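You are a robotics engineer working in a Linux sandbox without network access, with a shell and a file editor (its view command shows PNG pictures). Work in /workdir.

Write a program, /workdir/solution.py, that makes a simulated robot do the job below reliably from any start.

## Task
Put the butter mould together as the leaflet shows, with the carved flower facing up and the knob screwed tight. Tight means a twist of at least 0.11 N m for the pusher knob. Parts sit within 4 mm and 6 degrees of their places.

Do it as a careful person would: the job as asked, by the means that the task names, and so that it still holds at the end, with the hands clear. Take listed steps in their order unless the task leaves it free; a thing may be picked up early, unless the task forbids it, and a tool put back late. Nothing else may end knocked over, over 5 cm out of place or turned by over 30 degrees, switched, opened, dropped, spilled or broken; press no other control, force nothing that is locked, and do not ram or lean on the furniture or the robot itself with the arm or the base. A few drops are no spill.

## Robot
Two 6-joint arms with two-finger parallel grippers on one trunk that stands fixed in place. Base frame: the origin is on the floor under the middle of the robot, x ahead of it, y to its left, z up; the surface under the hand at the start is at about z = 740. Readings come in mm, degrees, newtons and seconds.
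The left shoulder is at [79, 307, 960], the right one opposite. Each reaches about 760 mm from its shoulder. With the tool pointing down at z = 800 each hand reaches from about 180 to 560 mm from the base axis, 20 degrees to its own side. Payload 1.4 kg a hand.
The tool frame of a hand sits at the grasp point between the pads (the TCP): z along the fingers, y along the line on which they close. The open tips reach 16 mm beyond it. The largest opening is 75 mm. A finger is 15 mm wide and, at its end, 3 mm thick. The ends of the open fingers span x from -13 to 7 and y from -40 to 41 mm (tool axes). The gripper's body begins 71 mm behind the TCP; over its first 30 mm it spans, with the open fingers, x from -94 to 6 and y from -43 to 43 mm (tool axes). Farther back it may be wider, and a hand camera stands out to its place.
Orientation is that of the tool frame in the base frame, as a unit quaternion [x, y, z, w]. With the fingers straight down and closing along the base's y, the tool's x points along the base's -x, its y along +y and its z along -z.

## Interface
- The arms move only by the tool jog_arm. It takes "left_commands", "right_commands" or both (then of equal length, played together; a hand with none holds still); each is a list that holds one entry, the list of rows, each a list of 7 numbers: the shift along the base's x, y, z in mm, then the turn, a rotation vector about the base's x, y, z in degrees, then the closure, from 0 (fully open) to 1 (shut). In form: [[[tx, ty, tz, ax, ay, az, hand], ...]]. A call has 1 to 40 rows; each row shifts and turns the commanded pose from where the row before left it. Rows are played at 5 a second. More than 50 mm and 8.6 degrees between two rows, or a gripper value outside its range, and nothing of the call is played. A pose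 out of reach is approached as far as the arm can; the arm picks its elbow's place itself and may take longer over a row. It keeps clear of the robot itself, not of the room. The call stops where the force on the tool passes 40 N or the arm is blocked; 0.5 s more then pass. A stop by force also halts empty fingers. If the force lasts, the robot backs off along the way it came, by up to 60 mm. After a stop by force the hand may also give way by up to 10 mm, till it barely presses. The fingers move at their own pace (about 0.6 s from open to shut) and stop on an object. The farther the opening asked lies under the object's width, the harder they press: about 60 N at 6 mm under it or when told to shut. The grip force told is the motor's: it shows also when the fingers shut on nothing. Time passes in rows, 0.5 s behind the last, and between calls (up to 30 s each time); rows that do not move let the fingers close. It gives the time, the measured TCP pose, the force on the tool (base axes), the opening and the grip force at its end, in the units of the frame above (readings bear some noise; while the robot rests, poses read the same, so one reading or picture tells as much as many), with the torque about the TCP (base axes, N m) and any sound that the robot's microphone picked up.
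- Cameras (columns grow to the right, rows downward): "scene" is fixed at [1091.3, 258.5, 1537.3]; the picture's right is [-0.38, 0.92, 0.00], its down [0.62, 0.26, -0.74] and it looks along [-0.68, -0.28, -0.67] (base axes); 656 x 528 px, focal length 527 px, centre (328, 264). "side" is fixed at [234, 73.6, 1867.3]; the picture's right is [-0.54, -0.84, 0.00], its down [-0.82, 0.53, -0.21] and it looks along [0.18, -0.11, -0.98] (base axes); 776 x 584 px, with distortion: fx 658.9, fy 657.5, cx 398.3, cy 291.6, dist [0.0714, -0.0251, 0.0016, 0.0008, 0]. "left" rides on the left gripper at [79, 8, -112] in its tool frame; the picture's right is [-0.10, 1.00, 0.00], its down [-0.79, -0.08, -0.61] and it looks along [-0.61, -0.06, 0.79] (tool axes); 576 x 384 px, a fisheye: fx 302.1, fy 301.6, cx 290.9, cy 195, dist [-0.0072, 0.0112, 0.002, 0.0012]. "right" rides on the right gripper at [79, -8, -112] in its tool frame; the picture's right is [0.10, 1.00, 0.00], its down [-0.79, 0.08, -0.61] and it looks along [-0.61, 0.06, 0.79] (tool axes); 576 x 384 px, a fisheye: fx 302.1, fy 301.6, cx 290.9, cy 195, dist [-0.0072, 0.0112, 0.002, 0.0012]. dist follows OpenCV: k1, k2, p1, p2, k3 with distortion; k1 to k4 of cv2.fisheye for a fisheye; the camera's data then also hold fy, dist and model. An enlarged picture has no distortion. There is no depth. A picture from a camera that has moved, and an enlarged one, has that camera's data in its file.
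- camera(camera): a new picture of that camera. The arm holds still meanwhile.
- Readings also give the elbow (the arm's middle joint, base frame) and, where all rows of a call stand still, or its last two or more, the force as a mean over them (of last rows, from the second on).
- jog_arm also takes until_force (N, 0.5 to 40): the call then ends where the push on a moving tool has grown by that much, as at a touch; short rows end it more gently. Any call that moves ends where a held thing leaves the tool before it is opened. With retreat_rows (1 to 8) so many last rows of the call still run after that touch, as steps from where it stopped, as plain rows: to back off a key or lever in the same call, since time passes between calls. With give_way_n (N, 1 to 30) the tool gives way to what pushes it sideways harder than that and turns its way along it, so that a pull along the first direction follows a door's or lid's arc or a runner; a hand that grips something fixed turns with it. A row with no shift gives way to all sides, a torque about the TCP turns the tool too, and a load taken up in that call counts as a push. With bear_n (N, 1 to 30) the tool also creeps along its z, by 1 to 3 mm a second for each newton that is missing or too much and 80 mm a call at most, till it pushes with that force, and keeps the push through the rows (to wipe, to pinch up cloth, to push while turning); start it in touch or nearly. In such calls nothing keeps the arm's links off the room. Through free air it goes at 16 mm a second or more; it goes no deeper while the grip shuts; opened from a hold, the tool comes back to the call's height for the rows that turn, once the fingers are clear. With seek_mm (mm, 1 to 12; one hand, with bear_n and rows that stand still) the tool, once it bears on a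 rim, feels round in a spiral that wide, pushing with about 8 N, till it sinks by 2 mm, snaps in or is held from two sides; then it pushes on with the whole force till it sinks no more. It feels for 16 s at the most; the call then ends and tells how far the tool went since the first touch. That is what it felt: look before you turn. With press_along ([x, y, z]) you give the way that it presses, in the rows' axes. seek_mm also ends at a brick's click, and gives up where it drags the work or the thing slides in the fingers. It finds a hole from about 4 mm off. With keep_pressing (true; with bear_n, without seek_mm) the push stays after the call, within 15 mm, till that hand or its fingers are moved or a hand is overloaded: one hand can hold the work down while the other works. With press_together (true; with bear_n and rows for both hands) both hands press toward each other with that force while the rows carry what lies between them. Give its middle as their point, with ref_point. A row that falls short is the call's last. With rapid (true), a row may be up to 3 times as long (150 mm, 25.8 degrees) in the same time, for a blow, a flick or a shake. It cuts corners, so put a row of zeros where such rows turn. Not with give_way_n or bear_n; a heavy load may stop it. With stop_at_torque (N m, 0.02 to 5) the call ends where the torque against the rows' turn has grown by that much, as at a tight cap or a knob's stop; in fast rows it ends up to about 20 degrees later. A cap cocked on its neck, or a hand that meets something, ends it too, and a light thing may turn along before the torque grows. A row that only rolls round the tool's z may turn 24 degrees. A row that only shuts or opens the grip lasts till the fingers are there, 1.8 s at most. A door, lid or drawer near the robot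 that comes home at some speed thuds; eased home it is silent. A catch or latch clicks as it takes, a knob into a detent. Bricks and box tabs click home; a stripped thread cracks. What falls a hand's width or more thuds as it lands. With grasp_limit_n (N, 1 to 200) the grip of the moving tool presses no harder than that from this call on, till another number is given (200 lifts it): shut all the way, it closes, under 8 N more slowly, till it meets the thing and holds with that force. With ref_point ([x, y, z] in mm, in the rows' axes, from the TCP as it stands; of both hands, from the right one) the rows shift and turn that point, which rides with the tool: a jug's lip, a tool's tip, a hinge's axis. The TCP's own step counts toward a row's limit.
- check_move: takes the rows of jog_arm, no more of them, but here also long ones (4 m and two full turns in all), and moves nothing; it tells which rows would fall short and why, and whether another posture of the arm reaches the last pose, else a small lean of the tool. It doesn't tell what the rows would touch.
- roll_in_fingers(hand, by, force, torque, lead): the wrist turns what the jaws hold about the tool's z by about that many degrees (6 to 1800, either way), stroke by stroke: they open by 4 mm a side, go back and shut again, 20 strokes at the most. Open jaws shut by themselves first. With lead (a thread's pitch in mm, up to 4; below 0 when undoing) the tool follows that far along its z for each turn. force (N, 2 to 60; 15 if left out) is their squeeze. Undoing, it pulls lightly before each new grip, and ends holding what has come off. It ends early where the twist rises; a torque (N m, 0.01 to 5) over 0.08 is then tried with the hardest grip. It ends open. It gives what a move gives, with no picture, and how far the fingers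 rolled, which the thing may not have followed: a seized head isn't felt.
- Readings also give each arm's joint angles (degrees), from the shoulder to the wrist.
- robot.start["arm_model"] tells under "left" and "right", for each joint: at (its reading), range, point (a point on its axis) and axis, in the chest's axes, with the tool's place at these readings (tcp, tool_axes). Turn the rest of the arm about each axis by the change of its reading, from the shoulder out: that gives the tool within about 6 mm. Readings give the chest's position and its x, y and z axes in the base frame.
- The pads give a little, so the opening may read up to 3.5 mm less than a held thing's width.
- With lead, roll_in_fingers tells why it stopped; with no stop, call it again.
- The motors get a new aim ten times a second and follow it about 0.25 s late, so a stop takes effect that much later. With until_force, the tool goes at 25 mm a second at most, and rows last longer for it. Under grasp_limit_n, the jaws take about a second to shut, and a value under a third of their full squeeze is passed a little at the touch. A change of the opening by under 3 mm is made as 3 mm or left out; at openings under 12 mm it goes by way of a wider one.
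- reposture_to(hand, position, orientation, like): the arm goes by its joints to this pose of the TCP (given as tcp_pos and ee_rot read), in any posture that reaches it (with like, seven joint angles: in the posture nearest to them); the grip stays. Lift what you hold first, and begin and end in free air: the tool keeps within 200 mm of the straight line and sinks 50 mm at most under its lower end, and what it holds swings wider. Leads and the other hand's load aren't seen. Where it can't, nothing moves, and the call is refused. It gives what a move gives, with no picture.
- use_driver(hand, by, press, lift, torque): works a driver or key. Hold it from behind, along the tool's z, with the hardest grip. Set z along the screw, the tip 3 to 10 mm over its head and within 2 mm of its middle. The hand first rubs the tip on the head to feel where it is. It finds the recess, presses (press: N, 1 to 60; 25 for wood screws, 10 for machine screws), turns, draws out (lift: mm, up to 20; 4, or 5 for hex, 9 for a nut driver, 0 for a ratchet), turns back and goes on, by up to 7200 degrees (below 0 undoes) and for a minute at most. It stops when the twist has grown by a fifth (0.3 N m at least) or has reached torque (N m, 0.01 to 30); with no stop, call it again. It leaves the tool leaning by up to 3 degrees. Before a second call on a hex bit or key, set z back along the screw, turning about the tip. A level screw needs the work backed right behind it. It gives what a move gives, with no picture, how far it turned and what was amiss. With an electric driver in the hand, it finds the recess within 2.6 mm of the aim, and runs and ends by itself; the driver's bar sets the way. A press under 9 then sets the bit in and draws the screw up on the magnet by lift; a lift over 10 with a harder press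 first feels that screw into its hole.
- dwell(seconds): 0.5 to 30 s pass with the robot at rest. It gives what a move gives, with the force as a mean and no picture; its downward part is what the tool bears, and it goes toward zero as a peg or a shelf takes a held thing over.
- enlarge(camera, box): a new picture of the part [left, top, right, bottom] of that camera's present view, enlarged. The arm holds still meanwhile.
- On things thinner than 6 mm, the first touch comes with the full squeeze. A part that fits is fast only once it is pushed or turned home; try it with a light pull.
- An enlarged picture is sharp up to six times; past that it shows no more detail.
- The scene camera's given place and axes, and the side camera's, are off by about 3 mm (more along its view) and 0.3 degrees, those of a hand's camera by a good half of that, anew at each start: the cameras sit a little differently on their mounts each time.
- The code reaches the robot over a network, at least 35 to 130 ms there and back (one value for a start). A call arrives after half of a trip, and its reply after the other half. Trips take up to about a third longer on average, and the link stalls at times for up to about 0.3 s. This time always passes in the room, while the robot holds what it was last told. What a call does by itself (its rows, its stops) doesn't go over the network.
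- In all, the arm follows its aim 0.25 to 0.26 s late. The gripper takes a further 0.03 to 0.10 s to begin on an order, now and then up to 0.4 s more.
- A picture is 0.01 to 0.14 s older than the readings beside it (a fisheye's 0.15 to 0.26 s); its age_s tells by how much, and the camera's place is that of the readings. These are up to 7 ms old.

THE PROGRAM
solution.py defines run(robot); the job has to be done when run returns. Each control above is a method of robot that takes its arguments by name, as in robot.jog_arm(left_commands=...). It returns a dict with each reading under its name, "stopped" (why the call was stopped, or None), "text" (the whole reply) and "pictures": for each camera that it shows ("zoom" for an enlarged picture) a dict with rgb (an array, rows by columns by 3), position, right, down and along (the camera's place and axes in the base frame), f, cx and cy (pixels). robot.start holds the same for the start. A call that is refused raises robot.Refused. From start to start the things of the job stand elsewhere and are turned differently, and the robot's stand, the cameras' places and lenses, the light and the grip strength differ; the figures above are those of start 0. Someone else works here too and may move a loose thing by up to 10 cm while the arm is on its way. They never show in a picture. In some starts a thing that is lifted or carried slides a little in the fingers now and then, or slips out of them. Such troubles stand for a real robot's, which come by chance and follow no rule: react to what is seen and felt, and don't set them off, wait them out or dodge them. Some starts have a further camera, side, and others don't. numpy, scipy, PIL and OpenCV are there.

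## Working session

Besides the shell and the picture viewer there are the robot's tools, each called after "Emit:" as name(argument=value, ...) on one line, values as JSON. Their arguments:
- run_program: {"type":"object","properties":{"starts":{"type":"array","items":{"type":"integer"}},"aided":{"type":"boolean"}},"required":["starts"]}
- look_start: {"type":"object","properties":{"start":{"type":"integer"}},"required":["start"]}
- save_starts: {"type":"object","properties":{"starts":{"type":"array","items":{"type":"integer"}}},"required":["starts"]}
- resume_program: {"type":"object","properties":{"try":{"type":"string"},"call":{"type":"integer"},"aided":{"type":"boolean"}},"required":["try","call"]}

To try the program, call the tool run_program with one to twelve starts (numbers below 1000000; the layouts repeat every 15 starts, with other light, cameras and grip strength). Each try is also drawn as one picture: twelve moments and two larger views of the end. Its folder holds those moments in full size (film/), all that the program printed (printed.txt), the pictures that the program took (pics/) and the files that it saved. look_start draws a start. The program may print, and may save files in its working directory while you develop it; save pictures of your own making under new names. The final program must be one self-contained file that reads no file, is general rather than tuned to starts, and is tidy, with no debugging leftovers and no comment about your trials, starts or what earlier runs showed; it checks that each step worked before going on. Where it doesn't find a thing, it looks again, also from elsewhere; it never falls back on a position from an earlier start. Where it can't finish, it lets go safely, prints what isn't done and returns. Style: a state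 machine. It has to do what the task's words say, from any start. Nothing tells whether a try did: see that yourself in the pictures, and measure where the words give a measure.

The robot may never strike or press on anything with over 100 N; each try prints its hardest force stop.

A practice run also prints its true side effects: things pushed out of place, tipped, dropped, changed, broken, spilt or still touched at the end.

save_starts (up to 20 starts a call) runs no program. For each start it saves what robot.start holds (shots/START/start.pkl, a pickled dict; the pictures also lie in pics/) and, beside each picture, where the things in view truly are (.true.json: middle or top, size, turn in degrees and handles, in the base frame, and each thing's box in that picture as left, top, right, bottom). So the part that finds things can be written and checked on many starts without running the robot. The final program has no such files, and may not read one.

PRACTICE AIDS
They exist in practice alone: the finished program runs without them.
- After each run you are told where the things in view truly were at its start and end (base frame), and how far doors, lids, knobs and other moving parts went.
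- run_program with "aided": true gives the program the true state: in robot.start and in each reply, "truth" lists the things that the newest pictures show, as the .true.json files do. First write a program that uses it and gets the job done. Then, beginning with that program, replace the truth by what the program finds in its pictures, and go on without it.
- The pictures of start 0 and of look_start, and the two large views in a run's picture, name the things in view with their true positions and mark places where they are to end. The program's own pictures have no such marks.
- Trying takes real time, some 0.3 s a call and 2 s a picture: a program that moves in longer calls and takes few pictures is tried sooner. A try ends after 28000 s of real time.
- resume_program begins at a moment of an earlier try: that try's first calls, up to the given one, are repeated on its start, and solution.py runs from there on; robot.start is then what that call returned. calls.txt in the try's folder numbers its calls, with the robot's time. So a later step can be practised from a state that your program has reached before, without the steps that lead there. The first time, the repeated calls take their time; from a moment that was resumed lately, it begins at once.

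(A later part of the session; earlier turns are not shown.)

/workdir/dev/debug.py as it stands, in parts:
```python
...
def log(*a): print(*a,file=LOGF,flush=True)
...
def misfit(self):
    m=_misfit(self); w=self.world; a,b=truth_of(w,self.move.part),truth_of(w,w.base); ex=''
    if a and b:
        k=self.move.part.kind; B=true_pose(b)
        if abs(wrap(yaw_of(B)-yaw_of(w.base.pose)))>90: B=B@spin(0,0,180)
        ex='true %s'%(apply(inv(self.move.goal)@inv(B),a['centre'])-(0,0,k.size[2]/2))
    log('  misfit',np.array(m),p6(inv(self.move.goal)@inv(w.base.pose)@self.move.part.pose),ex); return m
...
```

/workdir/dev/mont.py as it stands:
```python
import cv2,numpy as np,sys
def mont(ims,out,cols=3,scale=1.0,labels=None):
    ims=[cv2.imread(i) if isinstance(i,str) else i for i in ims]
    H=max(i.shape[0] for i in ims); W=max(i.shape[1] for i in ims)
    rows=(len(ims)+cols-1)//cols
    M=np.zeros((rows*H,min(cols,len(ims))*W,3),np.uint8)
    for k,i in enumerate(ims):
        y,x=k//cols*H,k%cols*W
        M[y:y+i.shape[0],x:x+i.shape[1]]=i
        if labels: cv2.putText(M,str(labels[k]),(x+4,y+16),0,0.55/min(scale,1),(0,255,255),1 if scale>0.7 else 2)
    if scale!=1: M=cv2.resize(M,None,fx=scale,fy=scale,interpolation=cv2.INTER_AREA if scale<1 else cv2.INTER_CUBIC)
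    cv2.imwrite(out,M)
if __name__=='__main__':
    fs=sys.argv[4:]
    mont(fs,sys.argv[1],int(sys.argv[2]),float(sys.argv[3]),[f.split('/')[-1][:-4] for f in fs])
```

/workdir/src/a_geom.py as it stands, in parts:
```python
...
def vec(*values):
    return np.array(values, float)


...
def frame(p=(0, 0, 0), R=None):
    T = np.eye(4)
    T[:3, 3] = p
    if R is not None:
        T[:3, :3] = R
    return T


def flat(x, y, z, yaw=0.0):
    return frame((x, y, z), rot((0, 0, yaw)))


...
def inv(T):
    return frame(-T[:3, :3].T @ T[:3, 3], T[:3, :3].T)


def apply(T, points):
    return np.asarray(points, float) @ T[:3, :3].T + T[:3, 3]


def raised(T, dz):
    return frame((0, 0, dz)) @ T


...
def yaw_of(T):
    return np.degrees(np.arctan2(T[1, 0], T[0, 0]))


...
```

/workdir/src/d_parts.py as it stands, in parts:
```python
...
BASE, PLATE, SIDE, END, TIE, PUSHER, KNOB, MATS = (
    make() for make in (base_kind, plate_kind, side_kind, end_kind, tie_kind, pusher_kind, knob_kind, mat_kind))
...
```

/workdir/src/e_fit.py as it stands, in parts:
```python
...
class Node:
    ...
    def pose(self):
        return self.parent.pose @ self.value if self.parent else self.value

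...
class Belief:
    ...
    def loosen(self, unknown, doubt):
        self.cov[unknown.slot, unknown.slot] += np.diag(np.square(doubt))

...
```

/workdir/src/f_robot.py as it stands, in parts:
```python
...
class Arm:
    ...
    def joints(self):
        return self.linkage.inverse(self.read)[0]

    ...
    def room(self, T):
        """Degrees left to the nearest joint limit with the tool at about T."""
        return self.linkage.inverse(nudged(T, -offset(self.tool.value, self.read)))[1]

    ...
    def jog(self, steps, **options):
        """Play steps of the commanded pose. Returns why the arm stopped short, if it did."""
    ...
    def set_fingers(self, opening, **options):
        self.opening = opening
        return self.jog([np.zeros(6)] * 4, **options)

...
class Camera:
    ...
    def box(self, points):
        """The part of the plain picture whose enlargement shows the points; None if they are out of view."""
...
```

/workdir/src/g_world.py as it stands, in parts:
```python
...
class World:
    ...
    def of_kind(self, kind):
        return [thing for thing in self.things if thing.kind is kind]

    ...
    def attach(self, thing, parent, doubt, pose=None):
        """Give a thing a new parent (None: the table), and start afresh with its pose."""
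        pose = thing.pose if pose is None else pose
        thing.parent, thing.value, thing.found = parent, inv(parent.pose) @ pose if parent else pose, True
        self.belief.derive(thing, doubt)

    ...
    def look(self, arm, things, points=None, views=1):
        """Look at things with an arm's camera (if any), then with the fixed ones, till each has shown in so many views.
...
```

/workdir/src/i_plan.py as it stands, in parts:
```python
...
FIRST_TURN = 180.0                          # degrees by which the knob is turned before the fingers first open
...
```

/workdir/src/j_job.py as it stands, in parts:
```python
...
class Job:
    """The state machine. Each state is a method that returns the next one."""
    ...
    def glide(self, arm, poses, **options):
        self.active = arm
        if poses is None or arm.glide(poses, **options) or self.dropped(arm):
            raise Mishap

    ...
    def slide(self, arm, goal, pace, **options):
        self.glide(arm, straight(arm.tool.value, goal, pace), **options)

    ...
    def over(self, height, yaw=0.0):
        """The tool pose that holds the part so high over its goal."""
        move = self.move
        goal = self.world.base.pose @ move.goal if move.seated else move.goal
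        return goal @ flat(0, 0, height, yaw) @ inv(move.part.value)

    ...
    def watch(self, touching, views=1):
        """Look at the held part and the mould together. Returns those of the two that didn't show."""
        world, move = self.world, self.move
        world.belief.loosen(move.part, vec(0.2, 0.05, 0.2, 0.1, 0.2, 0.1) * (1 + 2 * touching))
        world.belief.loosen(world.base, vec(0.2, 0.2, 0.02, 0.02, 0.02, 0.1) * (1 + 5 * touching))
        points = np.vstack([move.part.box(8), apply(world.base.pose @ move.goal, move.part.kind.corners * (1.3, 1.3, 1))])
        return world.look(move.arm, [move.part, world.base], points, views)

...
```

```bash
cd /workdir && cat src/i_plan.py dev/debug.py dev/snap.py dev/show.py dev/exp5.py dev/mock.py dev/plancheck.py; ls runs 2>/dev/null; ls
```

```text
# ---------------------------------------------------------------- planning grips and ways

class Grip:
    """A way to hold a part: the tool's pose in the part's frame, and the width between the fingers.

    With a skew, the fingers come down askew to the part and turn it square as they shut.
    """

    def __init__(self, pose, width, cost, skew=0.0):
        self.pose, self.width, self.cost, self.skew = pose, width, cost, skew
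        self.taking = spin(0, 0, skew) @ pose
        angle = np.radians(abs(skew))
        self.wide = min(width / np.cos(angle) + 32 * np.tan(angle) + 18, WIDEST)
        self.loose = width + 7


def pinch(yaw, tilt, shift, tip_height):
    """Tool pose over a part, tilted about the line of closing, with the lowest finger corner at a height."""
    T = spin(0, 0, yaw) @ DOWN @ spin(0, tilt, 0)
    lowest = apply(T, [(FINGER_FRONT, 0, 16), (-8, 0, 16)])[:, 2].min()
    pad = apply(T, (-1, 0, 6))
    return frame((shift - pad[0], -pad[1], tip_height - lowest)) @ T


def grips_of(kind):
    tilts = (0, -10, 10, -20, 20, -28, 28, -35, 35, -42, 42) + (-47, 47) * (kind in (TIE, KNOB))
    if kind in (PUSHER, KNOB):
        width, tip = (22, 32) if kind is PUSHER else (42, 11)
        return [Grip(pinch(yaw, tilt, 0, tip), width, abs(tilt) / 12) for yaw in range(0, 360, 15) for tilt in tilts]
    tips, shifts = {PLATE: ((4,), (0, 10, 18, 26, 34)), SIDE: ((30,), (0, 12, 24, 36)),
                    END: ((36, 42), (0, 5, 10, 15)), TIE: ((3,), (0, 8, 16, 28))}[kind]
    grips = [Grip(pinch(yaw, tilt, shift, tip), kind.size[1], abs(tilt) / 20 + abs(shift) / 25 + (tip - tips[0]) / 15)
             for yaw in (0, 180) for tilt in tilts for tip in tips for shift in sorted({*shifts, *(-s for s in shifts)})]
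    if kind is TIE:
        grips += [Grip(pinch(yaw, tilt, 0, tips[0]), kind.size[1], abs(tilt) / 20 + 1 + abs(skew) / 15, skew)
                  for yaw in (0, 180) for tilt in tilts[3:] for skew in (-45, -30, -15, 15, 30, 45)]
    return grips


FIRST_TURN = 180.0                          # degrees by which the knob is turned before the fingers first open
GRIPS = {kind: grips_of(kind) for kind in set(LEAFLET)}


class Move:
    """A part's trip in one grip: to its seat, or to a free spot from where another grip can take it."""

    def __init__(self, part, arm, grip, goal, seated):
        self.part, self.arm, self.grip, self.goal, self.seated = part, arm, grip, goal, seated
        self.start = part.pose

    def outdated(self):
        """Whether the part lies elsewhere than this move was planned for."""
        change = offset(self.part.pose, self.start)
        return np.linalg.norm(change[:3]) > 20 or np.linalg.norm(change[3:]) > 8 and bool(self.part.kind.period)


class Planner:
    ROOM = 3.0                              # degrees to keep from the joints' limits
    HOVER = 45.0                            # a grip is taken and left by a straight way of this length
    RESTAGING = 2.5                         # the cost of putting a part down and taking it anew

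    def __init__(self, world):
        self.world = world
        self.failures = Counter()           # how often each arm and grip has come to grief

    def obstacles(self, *leaving):
        return [node for node in self.world.things + self.world.fixtures if node not in leaving]

    def reach_cost(self, arm, T, rise):
        """The cost of working at T and up to rise over it; infinite out of reach."""
        room = min(arm.room(T), arm.room(raised(T, rise)))
        return np.inf if room < self.ROOM else 3 * max(0.0, 1 - room / 18) ** 2

    def crowd_cost(self, part, pose, T, opening):
        """The cost of the hand's nearness to things, at T and on its way up, with the part at this pose."""
        points = apply(T, hand_points(opening))
        if points[:, 2].min() < TABLE + 2 or gap(points, [Node(pose, shape=part.shape)], 3) < 2:
            return np.inf
        others = self.obstacles(part)
        mats = self.world.of_kind(MATS)
        if gap(points, mats, 3) < 1.5:
            return np.inf
        others = [node for node in others if node not in mats]
        least = min(gap(points + (0, 0, rise), others, 12) for rise in (0, 15, 35))
        return np.inf if least < 1.5 else (12 - least) ** 2 / 50

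    def cheapest(self, options, crowding):
        """The best of (cost, option) pairs after crowding(option), which is slow to work out, is added."""
        best = (np.inf, None)
        for cost, option in sorted(options, key=lambda pair: pair[0]):
            if cost >= best[0]:
                break
            best = min(best, (cost + crowding(option), option), key=lambda pair: pair[0])
        return best

    def plan(self, part, seats):
        """The next move that brings a part nearer to one of the seats (poses in the base board's frame), and the cost."""
        world, kind = self.world, part.kind
        known = {}

        def crowd(pose, hold, opening):
            key = (pose.tobytes(), hold.tobytes(), opening)
            if key not in known:
                known[key] = self.crowd_cost(part, pose, pose @ hold, opening)
            return known[key]

        def at_seat(move):
            return crowd(world.base.pose @ move.goal, move.grip.pose, move.grip.loose)

        def at_pick(move):
            turned = apply(part.pose @ spin(0, 0, move.grip.skew), kind.points)
            if move.grip.skew and gap(turned, self.obstacles(part, *world.of_kind(MATS)), 5) < 4:
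                return np.inf
            return crowd(part.pose, move.grip.taking, move.grip.wide)

        holds = [(arm, grip) for arm in world.arms for grip in GRIPS[kind]]
        picks = {(arm, grip): self.reach_cost(arm, part.pose @ grip.taking, self.HOVER) + self.failures[arm, grip]
                 for arm, grip in holds}
        goals = [goal for seat in seats for goal in (
            kind.twins(seat) if kind.period else [seat @ spin(0, 0, yaw) for yaw in range(0, 360, 30)])]
        ends = [(grip.cost + self.seat_cost(arm, kind, goal, grip.pose), Move(part, arm, grip, goal, True))
                for arm, grip in holds if kind is not KNOB or tilt_of(grip.pose @ DOWN) < 1 for goal in goals]
        direct = self.cheapest([(cost + picks[m.arm, m.grip], m) for cost, m in ends], lambda m: at_seat(m) + at_pick(m))
        last_cost, last = self.cheapest([(cost, m) for cost, m in ends if not m.grip.skew], at_seat)
        if last is None or direct[0] < last_cost + self.RESTAGING:
            return direct

        def again(spot, crowded):
            return min(self.reach_cost(last.arm, twin @ last.grip.pose, self.HOVER) +
                       (crowd(twin, last.grip.pose, last.grip.wide) if crowded else 0) for twin in kind.twins(spot))

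        firsts = sorted((pair for pair in holds if picks[pair] < np.inf), key=lambda pair: picks[pair] + pair[1].cost)
        firsts = list(islice((pair for pair in firsts if at_pick(Move(part, *pair, None, False)) < np.inf), 12))
        options = []
        for spot_cost, spot in self.spots(part):
            spot_cost += again(spot, False)
            for arm, grip in firsts if spot_cost < np.inf else ():
                cost = spot_cost + 0.5 * grip.cost + picks[arm, grip] + self.reach_cost(arm, spot @ grip.pose, self.HOVER)
                options.append((cost, Move(part, arm, grip, spot, False)))
        cost, move = self.cheapest(options, lambda m: at_pick(m) + crowd(m.goal, m.grip.pose, m.grip.wide) + again(m.goal, True))
        return min(direct, (cost + last_cost + self.RESTAGING, move), key=lambda pair: pair[0])

    def seat_cost(self, arm, kind, goal, hold):
        T = self.world.base.pose @ goal @ hold
        if kind is KNOB and min(arm.room(T @ spin(0, 0, FIRST_TURN * share)) for share in (0.5, 1)) < self.ROOM:
            return np.inf
        return self.reach_cost(arm, T, kind.entry + 15)

    def refuge(self, move):
        """A move that puts a held part down on a free spot; None if there is none."""
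        part, arm, grip = move.part, move.arm, move.grip
        options = [(cost + self.reach_cost(arm, spot @ grip.pose, self.HOVER), spot) for cost, spot in self.spots(part)]
        spot = self.cheapest(options, lambda spot: self.crowd_cost(part, spot, spot @ grip.pose, grip.wide))[1]
        return None if spot is None else Move(part, arm, grip, spot, False)

    def spots(self, part):
        """Free places on the bare table near the robot, as (cost, pose) pairs."""
        others = self.obstacles(part)
        found = []
        for x in range(240, 401, 40):
            for y in range(-240, 241, 40):
                for yaw in range(0, 360, 30):
                    pose = flat(x, y, TABLE, yaw)
                    free = gap(apply(pose, part.kind.points[::3]), others, 50)
                    if free > 20:
                        found.append(((50 - free) / 40 + np.hypot(x - 310, y) / 250, pose))
        return sorted(found, key=lambda pair: pair[0])[:120]

    def outlook(self, arm, point):
        """A tool pose high over the table from which the hand's camera sees a point past the fingers."""
        bearing = np.degrees(np.arctan2(*(point - arm.linkage.foot)[1::-1]))
        options = []
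        for tilt in (0, 10, 20, 30):
            for distance in (360, 320):
                T = spin(0, 0, bearing) @ DOWN @ spin(0, -tilt, 0)
                T = frame(point - apply(T, arm.camera.node.value[:3, 3] + distance * unit(vec(-0.22, 0, 1)))) @ T
                if T[2, 3] > TABLE + 165:
                    options.append((tilt / 20 + (360 - distance) / 80 + self.reach_cost(arm, T, 0), T))
        return min(options, key=lambda pair: pair[0])

    def berth(self, arm):
        """Where the idle arm waits: out to its side, and out of the fixed cameras' sight lines if it can be."""
        side = np.sign(arm.linkage.foot[1])
        table = np.array([(x, y, TABLE + 30) for x in range(300, 601, 50) for y in (-500, -400, *range(-300, 101, 50), 250)], float)
        options = []
        for bearing in (72, 55, 38, 90):
            T = flat(*arm.linkage.foot[:2], 1000, side * bearing) @ frame((230, 0, 0)) @ DOWN
            rods = arm.rods(arm.linkage.inverse(T)[0]) + [Rod(apply(T, (0, 0, -30)), apply(T, (-44, 0, -150)), 70.0)]
            hidden = [np.any([rod.blocks(camera.node.pose[:3, 3], table) for rod in rods], axis=0).mean()
                      for camera in self.world.fixed_cameras]
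            options.append((np.mean(hidden) + 0.03 * len(options), T))
        return min(options, key=lambda pair: pair[0])[1]

    def aloft(self, arm, T, height):
        """T raised to a height, and drawn in toward the shoulder as far as the reach needs it."""
        T = raised(T, max(0.0, height - T[2, 3]))
        inward = unit(np.r_[arm.linkage.foot[:2] - T[:2, 3], 0])
        for pull in range(0, 200, 10):
            if arm.room(frame(inward * pull) @ T) >= self.ROOM - 1:
                return frame(inward * pull) @ T
        return None

    def route(self, arm, goal):
        """Poses, one a row, that lead the hand and its load up, across and down to a goal; None if there are none."""
        start, error = arm.tool.value, offset(arm.tool.value, arm.read)
        points = hand_points(arm.width if arm.load else arm.opening)
        if arm.load:
            points = np.vstack([points, apply(arm.load.value, arm.load.kind.points)])
        other = next(a for a in self.world.arms if a is not arm)
        things = self.obstacles(arm.load)

        def clearance(T):
            placed = apply(T, points)
            return min(gap(placed, things, 25), placed[:, 2].min() - TABLE, gap(placed[::5], [other.tool, other.links], 60) - 25)

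        def swing(A, B):
            qa, qb = (arm.linkage.inverse(nudged(T, -error))[0] for T in (A, B))
            count = 2 + int(np.abs(qb - qa).max() / 2.0)
            return [nudged(arm.linkage.forward(q)[0], error) for q in np.linspace(qa, qb, count)]

        def line(A, B):
            way = offset(B, A)
            return [nudged(A, way * share) for share in np.linspace(0, 1, 2 + int(np.linalg.norm(way[:3]) / 10))]

        ends = clearance(start), clearance(goal)
        lowest = cruise = min(start[2, 3], goal[2, 3])
        if np.linalg.norm(offset(start, goal)[:2]) > 40:
            cruise = max(lowest, TABLE + POST_TOP + 14 + max(-(points @ T[2, :3]).min() for T in (start, goal)))
        for height in np.r_[np.arange(cruise, TABLE + 330, 20), np.arange(cruise - 20, lowest, -20)]:
            up, down = self.aloft(arm, start, height), self.aloft(arm, goal, height)
            if up is None or down is None:
                continue
            path = line(start, up) + swing(up, down) + line(down, goal)
            gone = np.r_[0, np.cumsum([np.linalg.norm(offset(a, b) * (1, 1, 1, 2, 2, 2)) for a, b in zip(path, path[1:])])]
            needs = np.minimum(18, np.minimum(min(ends[0], 4) - 2 + gone / 6, min(ends[1], 4) - 2 + (gone[-1] - gone) / 6))
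            if all(clearance(path[k]) >= needs[k] for k in np.argsort(np.abs(gone - gone[-1] / 2))):
                return self.paced(path, 30.0 if arm.load else 42.0)
        return None

    @staticmethod
    def paced(path, pace):
        """Poses along a path, one a row, with a soft start and stop."""
        steps = [offset(b, a) for a, b in zip(path, path[1:])]
        rows = np.r_[0, np.cumsum([max(np.linalg.norm(s[:3]) / pace, np.linalg.norm(s[3:]) / 7.5, 1e-6) for s in steps])]
        count = int(np.ceil(rows[-1])) + 2
        speeds = np.minimum(1, np.minimum(np.arange(count) + 0.7, count - np.arange(count) - 0.6) / 2)
        poses = []
        for mark in np.cumsum(speeds) / speeds.sum() * rows[-1]:
            k = min(np.searchsorted(rows, mark), len(steps)) - 1
            poses.append(nudged(path[k], steps[k] * (mark - rows[k]) / (rows[k + 1] - rows[k])))
        return poses
import pickle,time,os
np.set_printoptions(precision=1,suppress=True,linewidth=200)
NAMES={'butter mould base':BASE,'carved flower plate':PLATE,'grooved side board':SIDE,'end board':END,'tie bar':TIE,'butter pusher':PUSHER,'pusher knob':KNOB,'mould parts board':MATS,'mould fittings board':MATS}
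def true_pose(t):
    k=NAMES[t['name']]
    T=flat(t['centre'][0],t['centre'][1],t['centre'][2]-t['size'][2]/2,t['yaw']+(90 if k in(END,TIE) else 0))
    if k is MATS: T[2,3]=740
    return T
LOGF=open('log.txt','w')
def log(*a): print(*a,file=LOGF,flush=True)
class Rec:
    def __init__(s,robot):
        s.robot=robot; s.Refused=robot.Refused; s.start=robot.start; s.n=0; s.f=open('calls.pkl','wb'); s.truth={}; s.t0=time.time(); s.keep('start',{},s.start)
    def keep(s,name,kw,r):
        pickle.dump((name,kw,r),s.f); s.f.flush()
        if 'truth' in r: s.last_truth=r['truth']
    def __getattr__(s,name):
        def call(**kw):
            s.n+=1
            r=getattr(s.robot,name)(**kw); s.keep(name,kw,r)
            if name not in('enlarge','camera'):
                h=kw.get('hand') or ('left' if 'left_commands' in kw else 'right')
                rows=kw.get(h+'_commands',[[]])[0]
                extra=[l for l in r['text'].split('\n') if not l.startswith(('clock','left','right','chest'))]
                log('   #%d %s %s %d rows %s'%(s.n,name,h[0],len(rows),np.sum(rows,0)[:6] if rows else ''),{k:v for k,v in kw.items() if 'commands' not in k} or '','t',r.get('clock'),'p',r.get(h+'_tcp_pos'),'F',r.get(h+'_force'),'w',r.get(h+'_width'),r.get(h+'_finger_force'),r['stopped'] or '',' '.join(extra)[:400])
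            return r
        return call
def overlay(view,nodes):
    im=np.clip(view.rgb[...,::-1]*1.2,0,255).astype(np.uint8).copy()
    for t in traces_of(view,nodes):
        for uv,h in zip(t.uv,t.hits()):
            cv2.circle(im,tuple(np.round(uv*16).astype(int)),14,(0,255,0) if h>0.35 else (255,0,255),-1,cv2.LINE_AA,4)
    return im
def p6(T): return np.r_[T[:3,3],turn_of(T[:3,:3])]
def truth_of(w,thing):
    ts=[t for t in getattr(w.robot,'last_truth',[]) if NAMES.get(t['name']) is thing.kind]
    if not ts: return None
    mid=apply(thing.pose,(0,0,thing.kind.size[2]/2))
    return min(ts,key=lambda t:np.linalg.norm(mid-t['centre']))
def terr(w,thing):
    t=truth_of(w,thing)
    if t is None: return ''
    mid=apply(thing.pose,(0,0,thing.kind.size[2]/2))
    return 'err%s y%.0f t%.0f/%.0f'%(mid-t['centre'],wrap(yaw_of(thing.pose)-yaw_of(true_pose(t)),thing.kind.period or 1e-3),tilt_of(thing.pose),t['tilt'])
_lock=World.lock; QUIET=[0]
def lock(self,view,root,*a):
    before=root.value; t0=time.time()
    s=_lock(self,view,root,*a)
    if QUIET[0]: return s
    cam=[c.name for c in self.fixed_cameras+[a.camera for a in self.arms] if c.node is view.camera][0]
    log('     @%d %-5s %-6s'%(view.n,cam,root.kind.name[:6]),'none' if s is None else '%.2f'%s,'d',offset(root.value,before),terr(self,root))
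    view.drawn=getattr(view,'drawn',[])+self.family(root)
    os.makedirs('ov',exist_ok=True)
    cv2.imwrite('ov/%03d_%s.jpg'%(view.n,cam),overlay(view,view.drawn),[cv2.IMWRITE_JPEG_QUALITY,88])
    return s
World.lock=lock
_view=Camera.view
def view(self,points):
    v=_view(self,points)
    if v: v.n=self.robot.n
    return v
Camera.view=view
_attempt=Finder.attempt
def attempt(self,thing,*a):
    thing.merit=m=_attempt(self,thing,*a); return m
Finder.attempt=attempt
_search=Finder.search
def search(self,sweeps):
    QUIET[0]=1; before=self.world.missing; _search(self,sweeps); QUIET[0]=0
    log('  FOUND',[(t.kind.name[:5],round(getattr(t,'merit',0),2),t.pose[:3,3].round().tolist()) for t in before if t.found],'missing',[t.kind.name for t in self.world.missing])
Finder.search=search
_misfit=Job.misfit
def misfit(self):
    m=_misfit(self); w=self.world; a,b=truth_of(w,self.move.part),truth_of(w,w.base); ex=''
    if a and b:
        k=self.move.part.kind; B=true_pose(b)
        if abs(wrap(yaw_of(B)-yaw_of(w.base.pose)))>90: B=B@spin(0,0,180)
        ex='true %s'%(apply(inv(self.move.goal)@inv(B),a['centre'])-(0,0,k.size[2]/2))
    log('  misfit',np.array(m),p6(inv(self.move.goal)@inv(w.base.pose)@self.move.part.pose),ex); return m
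Job.misfit=misfit
def gdesc(g): return 'yaw%.0f tilt%.0f sh%.0f z%.0f skew%.0f'%(yaw_of(g.pose),np.degrees(np.arcsin(g.pose[2,0])),apply(g.pose,(-1,0,6))[0],g.pose[2,3],g.skew)
def registry():
    G=globals(); reg={('c',k):v for k,v in G.items() if isinstance(v,type) and v.__module__==Job.__module__}
    for k in (BASE,PLATE,SIDE,END,TIE,PUSHER,KNOB,MATS):
        reg['k',k.name]=k; reg['s',k.name]=k.shape
        for i,g in enumerate(GRIPS.get(k,[])): reg['g',k.name,i]=g
    reg['p']=PALM
    for k,v in FINGERS.items(): reg['f',k]=v
    return reg
def snapshot(job,name):
    robot=job.world.robot; ids={id(v):k for k,v in registry().items()}; ids[id(robot)]='robot'; ids[id(job.finder)]='finder'
    for k,v in robot.start['pictures'].items(): ids[id(v)]=('pic',k)
    for a in job.world.arms: a.reply=None
    class P(pickle.Pickler):
        def persistent_id(s,o): return ids.get(id(o))
    os.makedirs('snaps',exist_ok=True)
    with open('snaps/%03d_%s.pkl'%(robot.n,name),'wb') as f: P(f).dump(job)
def unsnap(path,robot):
    reg=registry(); reg['robot']=robot; reg['finder']=None
    for k,v in robot.start['pictures'].items(): reg['pic',k]=v
    class U(pickle.Unpickler):
        def persistent_load(s,k): return reg[k]
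    job=U(open(path,'rb')).load(); job.finder=Finder(job.world); return job
def traced(name):
    f=getattr(Job,name)
    def g(self):
        m=self.move; robot=self.world.robot
        log('== %s fitted=%d n=%d real=%d'%(name,len(self.fitted),robot.n,time.time()-robot.t0),(m.part.kind.name,m.arm.name,gdesc(m.grip),'seat' if m.seated else 'spot',np.r_[m.goal[:2,3],yaw_of(m.goal)]) if m and name=='approach' else '')
        snapshot(self,name)
        if len(self.fitted)>=STOP[0] or time.time()-robot.t0>STOP[1]: print('dev stop'); return None
        try: return f(self)
        except Mishap:
            import traceback; log('MISHAP',[(fr.name,fr.lineno) for fr in traceback.extract_tb(__import__('sys').exc_info()[2])][1:]); raise
    g.__name__=name; setattr(Job,name,g)
STOP=[99,4000]; RESUME=None
_src=open('/workdir/src/j_job.py').read()
for _n in __import__('re').findall(r'def (\w+)\(self\)',_src[_src.index('# ---- the states'):]): traced(_n)
def run(robot):
    rec=Rec(robot)
    if RESUME:
        import glob
        path=glob.glob('/workdir/runs/%s/snaps/%s*'%RESUME)[0]; first=pickle.load(open(path.split('/snaps')[0]+'/calls.pkl','rb'))
        rec.start=first[2]; rec.f.seek(0); rec.f.truncate(); rec.keep(*first); rec.n=int(RESUME[1][:3])
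        job=unsnap(path,rec); job.run(getattr(job,os.path.basename(path)[4:-4]))
    else:
        job=Job(rec); job.run(job.survey)
# helpers to open a snapshot offline: J=snap('012_start10','314')
exec(open('/workdir/dev/load.py').read())
os.chdir('/tmp'); _d=open('/workdir/dev/debug.py').read()
exec(_d[:_d.index('_lock=World.lock')]); exec(_d[_d.index('def registry'):_d.index('def traced')]); os.chdir('/workdir')
def gdesc(g): return 'yaw%.0f tilt%.0f sh%.0f z%.0f skew%.0f'%(yaw_of(g.pose),np.degrees(np.arcsin(g.pose[2,0])),apply(g.pose,(-1,0,6))[0],g.pose[2,3],g.skew)
class Still:
    def __init__(s,run): s.start=pickle.load(open(f'/workdir/runs/{run}/calls.pkl','rb'))[2]
def snap(run,n): return unsnap(sorted(glob.glob(f'/workdir/runs/{run}/snaps/{n}*'))[0],Still(run))
def calls(run):
    f=open(f'/workdir/runs/{run}/calls.pkl','rb')
    while True:
        try: yield pickle.load(f)
        except EOFError: return
# python3 dev/show.py run cols scale n1 n2 o3 ...   (oN: overlay)
import sys,glob,pickle,cv2,numpy as np
exec(open('/workdir/dev/mont.py').read().split("if __name__")[0])
run=glob.glob(f'/workdir/runs/{sys.argv[1]}')[0]; want={int(a) for a in sys.argv[4:] if a[0]!='o'}; raw={}
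if want:
    f=open(run+'/calls.pkl','rb')
    for n in range(max(want)+1):
        c=pickle.load(f)
        if n in want: raw[n]=np.ascontiguousarray(list(c[2]['pictures'].values())[0]['rgb'][...,2::-1])
mont([cv2.imread(glob.glob(run+'/ov/%03d_*'%int(a[1:]))[0]) if a[0]=='o' else raw[int(a)] for a in sys.argv[4:]],'/tmp/m.png',int(sys.argv[2]),float(sys.argv[3]),sys.argv[4:])
RESUME=('012_start10','314')
def tr(self):
    for t in self.world.robot.last_truth:
        if t['name'] in('pusher knob','butter pusher','butter mould base'): log('    T',t['name'],t['centre'],t['yaw'],t['tilt'])
    log('    J',self.move.arm.joints(),'moment',self.move.arm.reply and self.move.arm.reply[self.move.arm.name+'_moment'])
def screw(self):
    move,world=self.move,self.world; arm=move.arm
    pusher=world.of_kind(PUSHER)[0]
    def see():
        world.belief.loosen(pusher,(1,1,0,0,0,0.5)); self.watch(True,1); self.misfit(); tr(self)
    self.slide(arm, self.over(8), 3); see()
    for by,kw in ((30,{}),(30,dict(lead=1.25)),(80,dict(lead=1.25)),(400,dict(lead=1.25,torque=0.17))):
        if not arm.load: world.belief.loosen(move.part,(1,1,2,0,0,0))
        text=arm.roll(by=by,force=15,**kw)
        if arm.load: world.attach(move.part,world.base,vec(1,1,1,0.5,0.5,0.1),world.base.pose@raised(move.goal,8)); arm.load=None
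        see()
        log('   centre',p6(inv(arm.tool.pose)@move.part.pose))
        if arm.joints()[5]>110: break
Job.screw=screw
# kinematic stand-in for planning checks only
exec(open('/workdir/dev/load.py').read())
import time
NAMES={'butter mould base':BASE,'carved flower plate':PLATE,'grooved side board':SIDE,'end board':END,'tie bar':TIE,'butter pusher':PUSHER,'pusher knob':KNOB,'mould parts board':MATS,'mould fittings board':MATS}
def true_pose(t):
    k=NAMES[t['name']]
    return flat(t['centre'][0],t['centre'][1],t['centre'][2]-t['size'][2]/2,t['yaw']+(90 if k in(END,TIE) else 0))
class Mock:
    def __init__(s,n): s.start=start(n)
def mock_world(n):
    w=World(Mock(n))
    for t in truth(n):
        if t['name'] in NAMES:
            T=true_pose(t)
            if NAMES[t['name']] is MATS: T[2,3]=740
            if t['tilt']: T[2,3]=749
            w.attach([m for m in w.missing if m.kind is NAMES[t['name']]][0],None,w.RESTING,T)
    return w
def gdesc(g):
    R=g.pose[:3,:3]; return 'yaw%4.0f tilt%3.0f sh%4.0f z%3.0f'%(yaw_of(g.pose),np.degrees(np.arcsin(R[2,0])),apply(g.pose,(-1,0,6))[0],g.pose[2,3])
exec(open('/workdir/dev/mock.py').read())
for n in map(int,sys.argv[1:]):
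    w=mock_world(n); P=Planner(w); print('--- layout',n,w.base.pose[:2,3],round(yaw_of(w.base.pose)))
    free={k:list(k.seats) for k in LEAFLET}
    for kind in LEAFLET:
        part=[t for t in w.of_kind(kind) if t.parent is None][0]
        for leg in range(3):
            t0=time.time(); c,m=P.plan(part,free[kind]); dt=time.time()-t0
            if m is None: print(kind.name,'NO PLAN',part.pose[:3,3],round(dt,1)); goal=free[kind][0]; break
            goal=m.goal; T=(w.base.pose@goal if m.seated else goal)
            print('%-12s %-5s %s -> %s %s  crowd %.1f %.1f  %.1fs'%(kind.name,m.arm.name,gdesc(m.grip)+' sk%d'%m.grip.skew,'seat' if m.seated else 'spot',np.r_[goal[:2,3],yaw_of(goal)].round(),P.crowd_cost(part,part.pose,part.pose@m.grip.taking,m.grip.wide),P.crowd_cost(part,T,T@m.grip.pose,m.grip.loose),dt))
            if m.seated: break
            part.value=goal
        w.attach(part,w.base,w.FITTED,w.base.pose@goal)
        free[kind]=[s for s in free[kind] if np.linalg.norm(s[:3,3]-goal[:3,3])>1]
002_start1
003_start1
005_start1
006_start0
007_start0
008_start0
008_start1
008_start2
009_start15
009_start16
009_start17
009_start18
009_start19
009_start20
009_start22
009_start23
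009_start25
009_start29
010_start5
010_start9
011_start3
011_start5
011_start9
012_start10
012_start11
013_start10
014_start10
bak
dev
pics
runs
shots
solution.py
src
start0
tmp
```

```bash
cd /workdir && cat runs/014_start10/log.txt | cut -c1-330 | head -60; ls runs/014_start10; cat runs/014_start10/printed.txt | tail -20
```

```text
   #315 jog_arm r 5 rows [-0.   0.2 -6.5 -0.3 -0.1  0.2]  t 494.0 p [352.5, -190.2, 876.2] F [0.4, -0.1, 3.2] w 40.3 56.8  
     @316 right knob   0.72 d [ 0.   0.  -0.  -0.1 -0.   0. ] err[6.8 1.4 0.4] y0 t0/0
     @316 right base b 0.79 d [ 0.4  0.  -0.  -0.   0.   0.1] err[6.8 0.9 1.8] y0 t0/0
  misfit [8.2 0.3 0.2] [ 0.3  0.2  8.2  0.2 -0.  -0.2] true [0.  0.  9.5]
    T butter mould base [352.0, -179.0, 790.0] 90.0 0
    T butter pusher [351.0, -179.0, 814.0] -91.0 0
    T pusher knob [352.0, -179.0, 866.0] 24.0 0
    J [ 28.1  21.4 103.9  59.1  91.2 -58.9] moment [0.2, -0.03, 0.05]
   #317 roll_in_fingers r 0 rows  {'hand': 'right', 'by': 30, 'force': 15} t 500.5 p [352.6, -190.6, 876.0] F [-1.1, -0.8, 1.4] w 61.9 0.1  fingers rolled: 30.0 strokes: 1
     @318 right knob   0.77 d [ 0.4  0.4 -0.1  0.1  0.2 -0. ] err[7.8 0.1 0.3] y-0 t0/0
     @318 right base b 0.72 d [-0.  -0.2 -0.  -0.  -0.1 -0.5] err[7.3 0.2 1.8] y-0 t0/0
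  misfit [8.5 0.6 0.2] [-0.2 -0.6  8.5  0.1 -0.2 -0. ] true [0.  0.  9.5]
    T butter mould base [352.0, -179.0, 790.0] 90.0 0
    T butter pusher [352.0, -179.0, 814.0] -91.0 0
    T pusher knob [352.0, -179.0, 866.0] -6.0 0
    J [ 25.5  24.6  99.5  60.2  91.5 -31.5] moment [0.02, 0.02, 0.04]
   centre [ -1.9   1.9  24.9  46.  173.6  -0. ]
   #319 roll_in_fingers r 0 rows  {'hand': 'right', 'by': 30, 'force': 15, 'lead': 1.25} t 508.1 p [352.0, -189.5, 875.1] F [0.2, 0.1, 0.1] w 62.1 0.1  fingers rolled: 30.0 strokes: 1
     @320 right knob   0.81 d [ 0.7  0.2 -0.1 -0.1 -0.1  0. ] err[8.4 0.8 1.7] y0 t0/0
     @320 right base b 0.74 d [-0.4  0.7  0.  -0.1  0.   0. ] err[7.2 0.2 1.8] y-0 t0/0
  misfit [8.2 2.3 0.3] [-1.9 -1.3  8.2  0.2 -0.2 -0. ] true [-2.   0.   8.5]
    T butter mould base [352.0, -179.0, 790.0] 90.0 0
    T butter pusher [352.0, -181.0, 814.0] -91.0 0
    T pusher knob [352.0, -181.0, 865.0] -35.0 0
    J [22.3 26.3 97.3 60.8 91.6 -4.9] moment [0.02, 0.05, 0.0]
   centre [ -0.7   2.4  23.9  89.1 155.7  -0.3]
   #321 roll_in_fingers r 0 rows  {'hand': 'right', 'by': 80, 'force': 15, 'lead': 1.25} t 517.8 p [353.6, -187.4, 874.6] F [3.3, 1.0, -0.4] w 62.1 0.0  fingers rolled: 80.0 strokes: 2
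     @322 right knob   0.82 d [ 0.8 -0.1  0.5 -0.1  0.1  0. ] err[ 8.3 -0.3  2. ] y0 t0/0
     @322 right base b 0.67 d [ 0.1 -0.3  0.   0.2 -0.1  0.3] err[ 7.1 -1.3  1.8] y-0 t0/0
  misfit [7.8 2.3 0.4] [-2.  -1.1  7.8  0.3  0.3 -0. ] true [-3.   0.   8.5]
    T butter mould base [352.0, -179.0, 790.0] 90.0 0
    T butter pusher [352.0, -182.0, 814.0] -91.0 0
    T pusher knob [352.0, -182.0, 865.0] -114.0 0
    J [ 14.6  20.1 105.4  58.3  91.9  67.5] moment [0.05, -0.03, 0.05]
   centre [  3.1   1.7  25.8 169.1  61.6  -1.5]
   #323 roll_in_fingers r 0 rows  {'hand': 'right', 'by': 400, 'force': 15, 'lead': 1.25, 'torque': 0.17} t 550.1 p [355.2, -190.9, 873.5] F [2.1, 1.5, 0.8] w 40.0 15.6 the arm has no room for the strokes fingers rolled: 33.0 strokes: 4 stopped: the arm has no room for the strokes
     @324 right knob   0.80 d [-0.4  0.1  0.2 -0.1  0.2 -0. ] err[ 8.6 -0.4  1.3] y-0 t0/1
     @324 right base b 0.80 d [ 0.2  0.   0.   0.   0.1 -0.2] err[ 7.7 -0.8  1.8] y-0 t0/0
  misfit [7.8 1.7 0.3] [-1.5 -0.7  7.8  0.3 -0.  -0. ] true [-2.   0.   8.5]
    T butter mould base [352.0, -179.0, 790.0] 90.0 0
    T butter pusher [352.0, -181.0, 814.0] -92.0 1
    T pusher knob [352.0, -181.0, 865.0] -144.0 1
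    J [ 14.5  12.6 114.9  56.2  92.4 117.5] moment [-0.06, -0.03, 0.03]
   centre [   7.6   -0.6   27.2 -178.3   15.4    2.3]
calls.pkl
calls.txt
film
film.png
log.txt
ov
pics
printed.txt
solution.py
```

```bash
cd /workdir && awk '/== screw/{f=1} f' runs/012_start10/log.txt | cut -c1-260 | head -40; cat dev/build.py dev/load.py
```

```text
== screw fitted=8 n=314 real=1068 
   #315 jog_arm r 5 rows [-0.   0.2 -6.5 -0.3 -0.1  0.2]  t 495.1 p [352.5, -190.4, 876.5] F [1.0, -0.1, 3.6] w 40.3 56.6  
     @316 right knob   0.71 d [ 0.   0.  -0.  -0.1 -0.   0. ] err[6.8 1.2 0.7] y0 t0/0
     @316 right base b 0.70 d [ 0.5  0.7  0.  -0.2  0.   0.2] err[6.9 1.7 1.8] y0 t0/0
     @317 side  knob   none d [0. 0. 0. 0. 0. 0.] err[6.8 1.1 0.6] y-0 t0/0
     @317 side  base b 0.75 d [-0.4 -0.8  0.1  0.1 -0.  -0.2] err[6.6 0.8 1.9] y0 t0/0
  misfit [8.3 0.8 0.5] [-0.8  0.3  8.3  0.2 -0.5 -0.3] true [0.  0.  9.5]
   #318 jog_arm r 26 rows [   2.    12.7   -3.3   -9.2   -9.6 -179.3] {'bear_n': 4} t 503.6 p [353.4, -177.3, 871.2] F [0.7, -1.4, 8.1] w 40.3 56.7  
     @319 right knob   0.78 d [ 0.1 -0.  -0.2 -0.1 -0.  -0. ] err[7.  0.1 1. ] y0 t0/0
     @319 right base b 0.67 d [-0.1 -0.6 -0.   0.1 -0.   0. ] err[6.5 0.2 1.9] y0 t0/0
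     @320 scene knob   0.68 d [ 0.   0.  -0.  -0.1  0.1 -0. ] err[6.9 0.4 1.3] y-0 t0/0
     @320 scene base b 0.65 d [ 0.   1.2  0.1  0.   0.  -0.3] err[6.5 1.1 2. ] y-0 t0/0
  misfit [8.3 2.  0.3] [   1.9    0.7    8.3    0.5   -0.1 -179.5] true [2.  1.  8.5]
   #321 roll_in_fingers r 0 rows  {'hand': 'right', 'by': 1800, 'force': 15, 'torque': 0.17, 'lead': 1.25} t 533.1 p [355.1, -184.8, 871.5] F [1.4, -0.3, 0.1] w 41.0 13.1 the arm has no room for the strokes fingers rolled: 3.0 strokes: 3 stopped: the arm has n
     @322 right knob   0.72 d [ 6.  -0.  -0.2  0.3 -0.2 -0. ] err[7.9 0.8 2.7] y0 t1/1
     @322 right base b 0.72 d [ 0.9 -0.2  0.1  0.1  0.2 -0.4] err[7.5 0.8 2. ] y-1 t0/0
     @323 scene knob   0.72 d [-0.1 -0.1 -0.   0.2 -0.1 -0. ] err[7.3 0.3 0.5] y-0 t0/0
     @323 scene base b 0.67 d [-0.2  0.9  0.  -0.1 -0.2  0.4] err[6.7 1.3 2.1] y-0 t0/0
  misfit [9.  1.1 0.6] [  1.1  -0.1   9.   -0.9  -0.3 170.1] true [1.  0.  9.5]
   #324 roll_in_fingers r 0 rows  {'hand': 'right', 'by': 1800, 'force': 15, 'torque': 0.17, 'lead': 1.25} t 562.0 p [355.5, -191.1, 871.5] F [-0.1, 0.9, -0.1] w 40.7 9.5 the arm has no room for the strokes fingers rolled: 3.0 strokes: 3 stopped: the arm has n
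     @325 right knob   0.72 d [ 5.4 -0.1  0.5  0.7 -0.5  0. ] err[6.7 0.4 1.1] y-0 t1/2
     @325 right base b 0.64 d [ 0.3  0.1  0.1  0.1  0.1 -0.2] err[7.1 1.3 2.1] y-0 t0/0
     @326 scene knob   0.67 d [ 0.1 -0.2 -0.2  0.5  0.2 -0. ] err[7.1 0.3 0.4] y-0 t1/2
     @326 scene base b 0.64 d [-1.1  0.7  0.1 -0.1 -0.2  0.2] err[6.2 2.  2.3] y-0 t0/0
  misfit [7.6 2.5 1.5] [ -0.5  -2.5   7.6  -0.3  -2.2 168.9] true [ 1.  -2.   9.5]
   #327 roll_in_fingers r 0 rows  {'hand': 'right', 'by': 1800, 'force': 15, 'torque': 0.17, 'lead': 1.25} t 614.1 p [353.6, -192.5, 863.1] F [1.7, 0.1, 0.4] w 39.8 14.3 the arm has no room for the strokes fingers rolled: 3.0 strokes: 3 stopped: the arm has no
     @328 right knob   0.72 d [ 1.1  0.3 -7.9 -0.9  0.  -0.1] err[7.5 1.  1. ] y-0 t1/0
     @328 right base b 0.58 d [ 1.2 -1.2 -0.3  0.1  0.  -0.4] err[7.4 0.7 2. ] y-1 t0/0
     @329 scene knob   0.70 d [ 0.2  0.1 -0.1 -0.3  0.4  0. ] err[7.4 1.2 1.6] y0 t1/0
     @329 scene base b 0.62 d [-1.3  1.4  0.2 -0.1  0.   0.5] err[6.2 2.1 2.2] y-0 t0/0
  misfit [8.  1.3 0.8] [ -0.7  -1.    8.   -0.8  -0.9 168.5] true [0.  0.  8.5]
   #330 roll_in_fingers r 0 rows  {'hand': 'right', 'by': 1800, 'force': 15, 'torque': 0.17, 'lead': 1.25} t 642.7 p [354.0, -199.6, 862.8] F [0.2, 1.3, 0.4] w 36.9 12.4 the arm has no room for the strokes fingers rolled: 3.0 strokes: 3 stopped: the arm has no
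     @331 right knob   0.74 d [ 5.  -0.3 -0.4 -0.6 -0.6  0. ] err[6.8 0.2 1.7] y0 t0/1
     @331 right base b 0.47 d [0. 0. 0. 0. 0. 0.] err[6.2 2.1 2.2] y-0 t0/0
     @332 scene knob   0.68 d [ 0.2 -0.2  0.   0.5  0.3 -0.2] err[6.9 0.5 1.4] y-0 t1/1
     @332 scene base b 0.64 d [-0.2  0.   0.1  0.   0.  -0. ] err[6.1 2.  2.3] y-0 t0/0
     @333 side  knob   none d [0. 0. 0. 0. 0. 0.] err[6.8 0.6 1.3] y0 t1/1
     @333 side  base b 0.74 d [ 0.6 -1.  -0.2 -0.   0.   0. ] err[6.7 1.1 2.1] y-0 t0/0
  misfit [7.8 3.2 1.1] [ -2.1  -2.5   7.8  -0.5  -1.5 167.3] true [-1.  -2.   8.5]
== release fitted=8 n=333 real=1351 
# python3 dev/build.py [tail files...]  -> solution.py
import glob,sys
s=''.join(open(f).read() for f in sorted(glob.glob('/workdir/src/*.py')))
for f in sys.argv[1:]: s+='\n\n'+open(f).read()
open('/workdir/solution.py','w').write(s)
compile(s,'solution.py','exec')
import glob,os,pickle,json,sys,numpy as np
np.set_printoptions(precision=2,suppress=True,linewidth=200)
for _f in sorted(glob.glob('/workdir/src/*.py')):
    exec(compile(open(_f).read(),_f,'exec'))
exec(open('/workdir/dev/mont.py').read().split("if __name__")[0])
def start(s): return pickle.load(open(f'/workdir/shots/{s}/start.pkl','rb'))
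def truth(s):
    th={}
    for f in sorted(glob.glob(f'/workdir/shots/{s}/pics/*.true.json')):
        for t in json.load(open(f))['things']: th[(t['name'],tuple(t['centre']))]=t
    return list(th.values())
```

```bash
cd /workdir && cat > dev/exp6.py <<'EOF'
RESUME=('012_start10','314')
def tr(self):
    s='    T '
    for t in self.world.robot.last_truth:
        if t['name'] in('pusher knob','butter pusher','butter mould base'): s+=' %s %s y%s t%s |'%(t['name'][-4:],t['centre'],t['yaw'],t['tilt'])
    log(s,'J5',self.move.arm.joints()[5].round(1),'moment',self.move.arm.reply and self.move.arm.reply[self.move.arm.name+'_moment'])
def screw(self):
    move,world=self.move,self.world; arm,knob=move.arm,move.part
    pusher=world.of_kind(PUSHER)[0]
    self.slide(arm, self.over(8), 3); tr(self)
    self.glide(arm, [self.over(8, -yaw) for yaw in np.arange(7.5, FIRST_TURN + 1, 7.5)], strained=True, bear_n=4); tr(self)
    self.watch(True,1); self.misfit(); tr(self)
    world.attach(knob, world.base, vec(1,1,1,0.3,0.3,0.1), frame(knob.pose[:3,3])); arm.load=None
    def on(yaw): return flat(*knob.pose[:3,3],yaw)@move.grip.pose
    def arc(step):
        yaw=yaw_of(arm.tool.value@inv(move.grip.pose)); poses=[]
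        while len(poses)<38 and arm.room(on(yaw+step))>=5: yaw+=step; poses.append(on(yaw))
        return poses
    def see():
        world.belief.loosen(pusher,(0.7,0.7,0,0,0,0.5)); world.belief.loosen(knob,(0.7,0.7,0.7,0,0,0)); world.belief.loosen(world.base,(0.5,0.5,0,0,0,0.3))
        world.look(arm,[world.base],knob.box(45)); log('   knob',knob.value[:3,3],'pusher',pusher.value[:3,3],'in tool',apply(inv(arm.tool.pose),knob.pose[:3,3])); tr(self)
    for k in range(18):
        arm.set_fingers(62)
        arm.glide(arc(8))
        see()
        if np.linalg.norm(apply(inv(arm.tool.pose),knob.pose[:3,3])[:2])>1.2:
            yaw=yaw_of(arm.tool.value@inv(move.grip.pose)); arm.glide([on(yaw)]*2)
        arm.opening=0; arm.jog([np.zeros(6)]*6,grasp_limit_n=12)
        stop=arm.glide(arc(-6),bear_n=5,stop_at_torque=0.14); tr(self)
        if stop:
            see()
            stop=arm.glide(arc(-1.5)[:15],bear_n=8,stop_at_torque=0.14); tr(self)
            see()
            if stop: break
    arm.set_fingers(62); self.slide(arm, raised(arm.tool.value, 45), 10); see()
Job.screw=screw
EOF
python3 dev/build.py dev/debug.py dev/exp6.py
```

```text
(no output)
```

Emit:
resume_program(try="012_start10", call=314, aided=true)

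```text
start 10: the program ran to its end; ended at 723 s after 59 calls; force stops 0; side effects: none; picture: runs/015_start10/film.png
truly, at the start (base frame, mm): butter mould base middle [351.0, -179.0, 790.0], turned 89.0 degrees; carved flower plate middle [497.0, 66.0, 758.0], turned -164.0 degrees; grooved side board middle [556.0, 246.0, 779.0], turned 159.0 degrees; end board middle [479.0, -360.0, 779.0], turned -92.0 degrees; tie bar middle [641.0, -314.0, 756.0], turned 152.0 degrees; grooved side board middle [533.0, 174.0, 779.0], turned -5.0 degrees; end board middle [477.0, -430.0, 779.0], turned -92.0 degrees; tie bar middle [564.0, -497.0, 756.0], turned -45.0 degrees; butter pusher middle [441.0, -533.0, 785.0], turned -54.0 degrees; pusher knob middle [661.0, -543.0, 767.0], turned -74.0 degrees; mould fittings board middle [566.0, -463.0, 750.0], turned -92.0 degrees; yellow t-shirt middle [621.0, 468.0, 772.0], its own corners (two of the hem, then the upper outer ends) [[625.0, 389.0, 741.0], [617.0, 461.0, 741.0], [719.0, 517.0, 741.0], [544.0, 413.0, 741.0]], the middle of its top edge [643.0, 552.0, 745.0], 21% lying open; mould parts board middle [567.0, 162.0, 744.0], turned -93.0 degrees
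truly, at the end (base frame, mm): butter mould base middle [351.0, -179.0, 790.0], turned 90.0 degrees; grooved side board middle [388.0, -179.0, 790.0], turned 90.0 degrees; end board middle [351.0, -240.0, 790.0], turned -91.0 degrees; tie bar middle [351.0, -259.0, 827.0], turned 89.0 degrees; grooved side board middle [315.0, -178.0, 790.0], turned -91.0 degrees; end board middle [353.0, -118.0, 790.0], turned -90.0 degrees; tie bar middle [352.0, -99.0, 827.0], turned -91.0 degrees; butter pusher middle [351.0, -180.0, 814.0], turned -92.0 degrees; pusher knob middle [351.0, -180.0, 858.0], turned 27.0 degrees; mould fittings board middle [566.0, -463.0, 750.0], turned -92.0 degrees; mould parts board middle [567.0, 162.0, 744.0], turned -93.0 degrees
```

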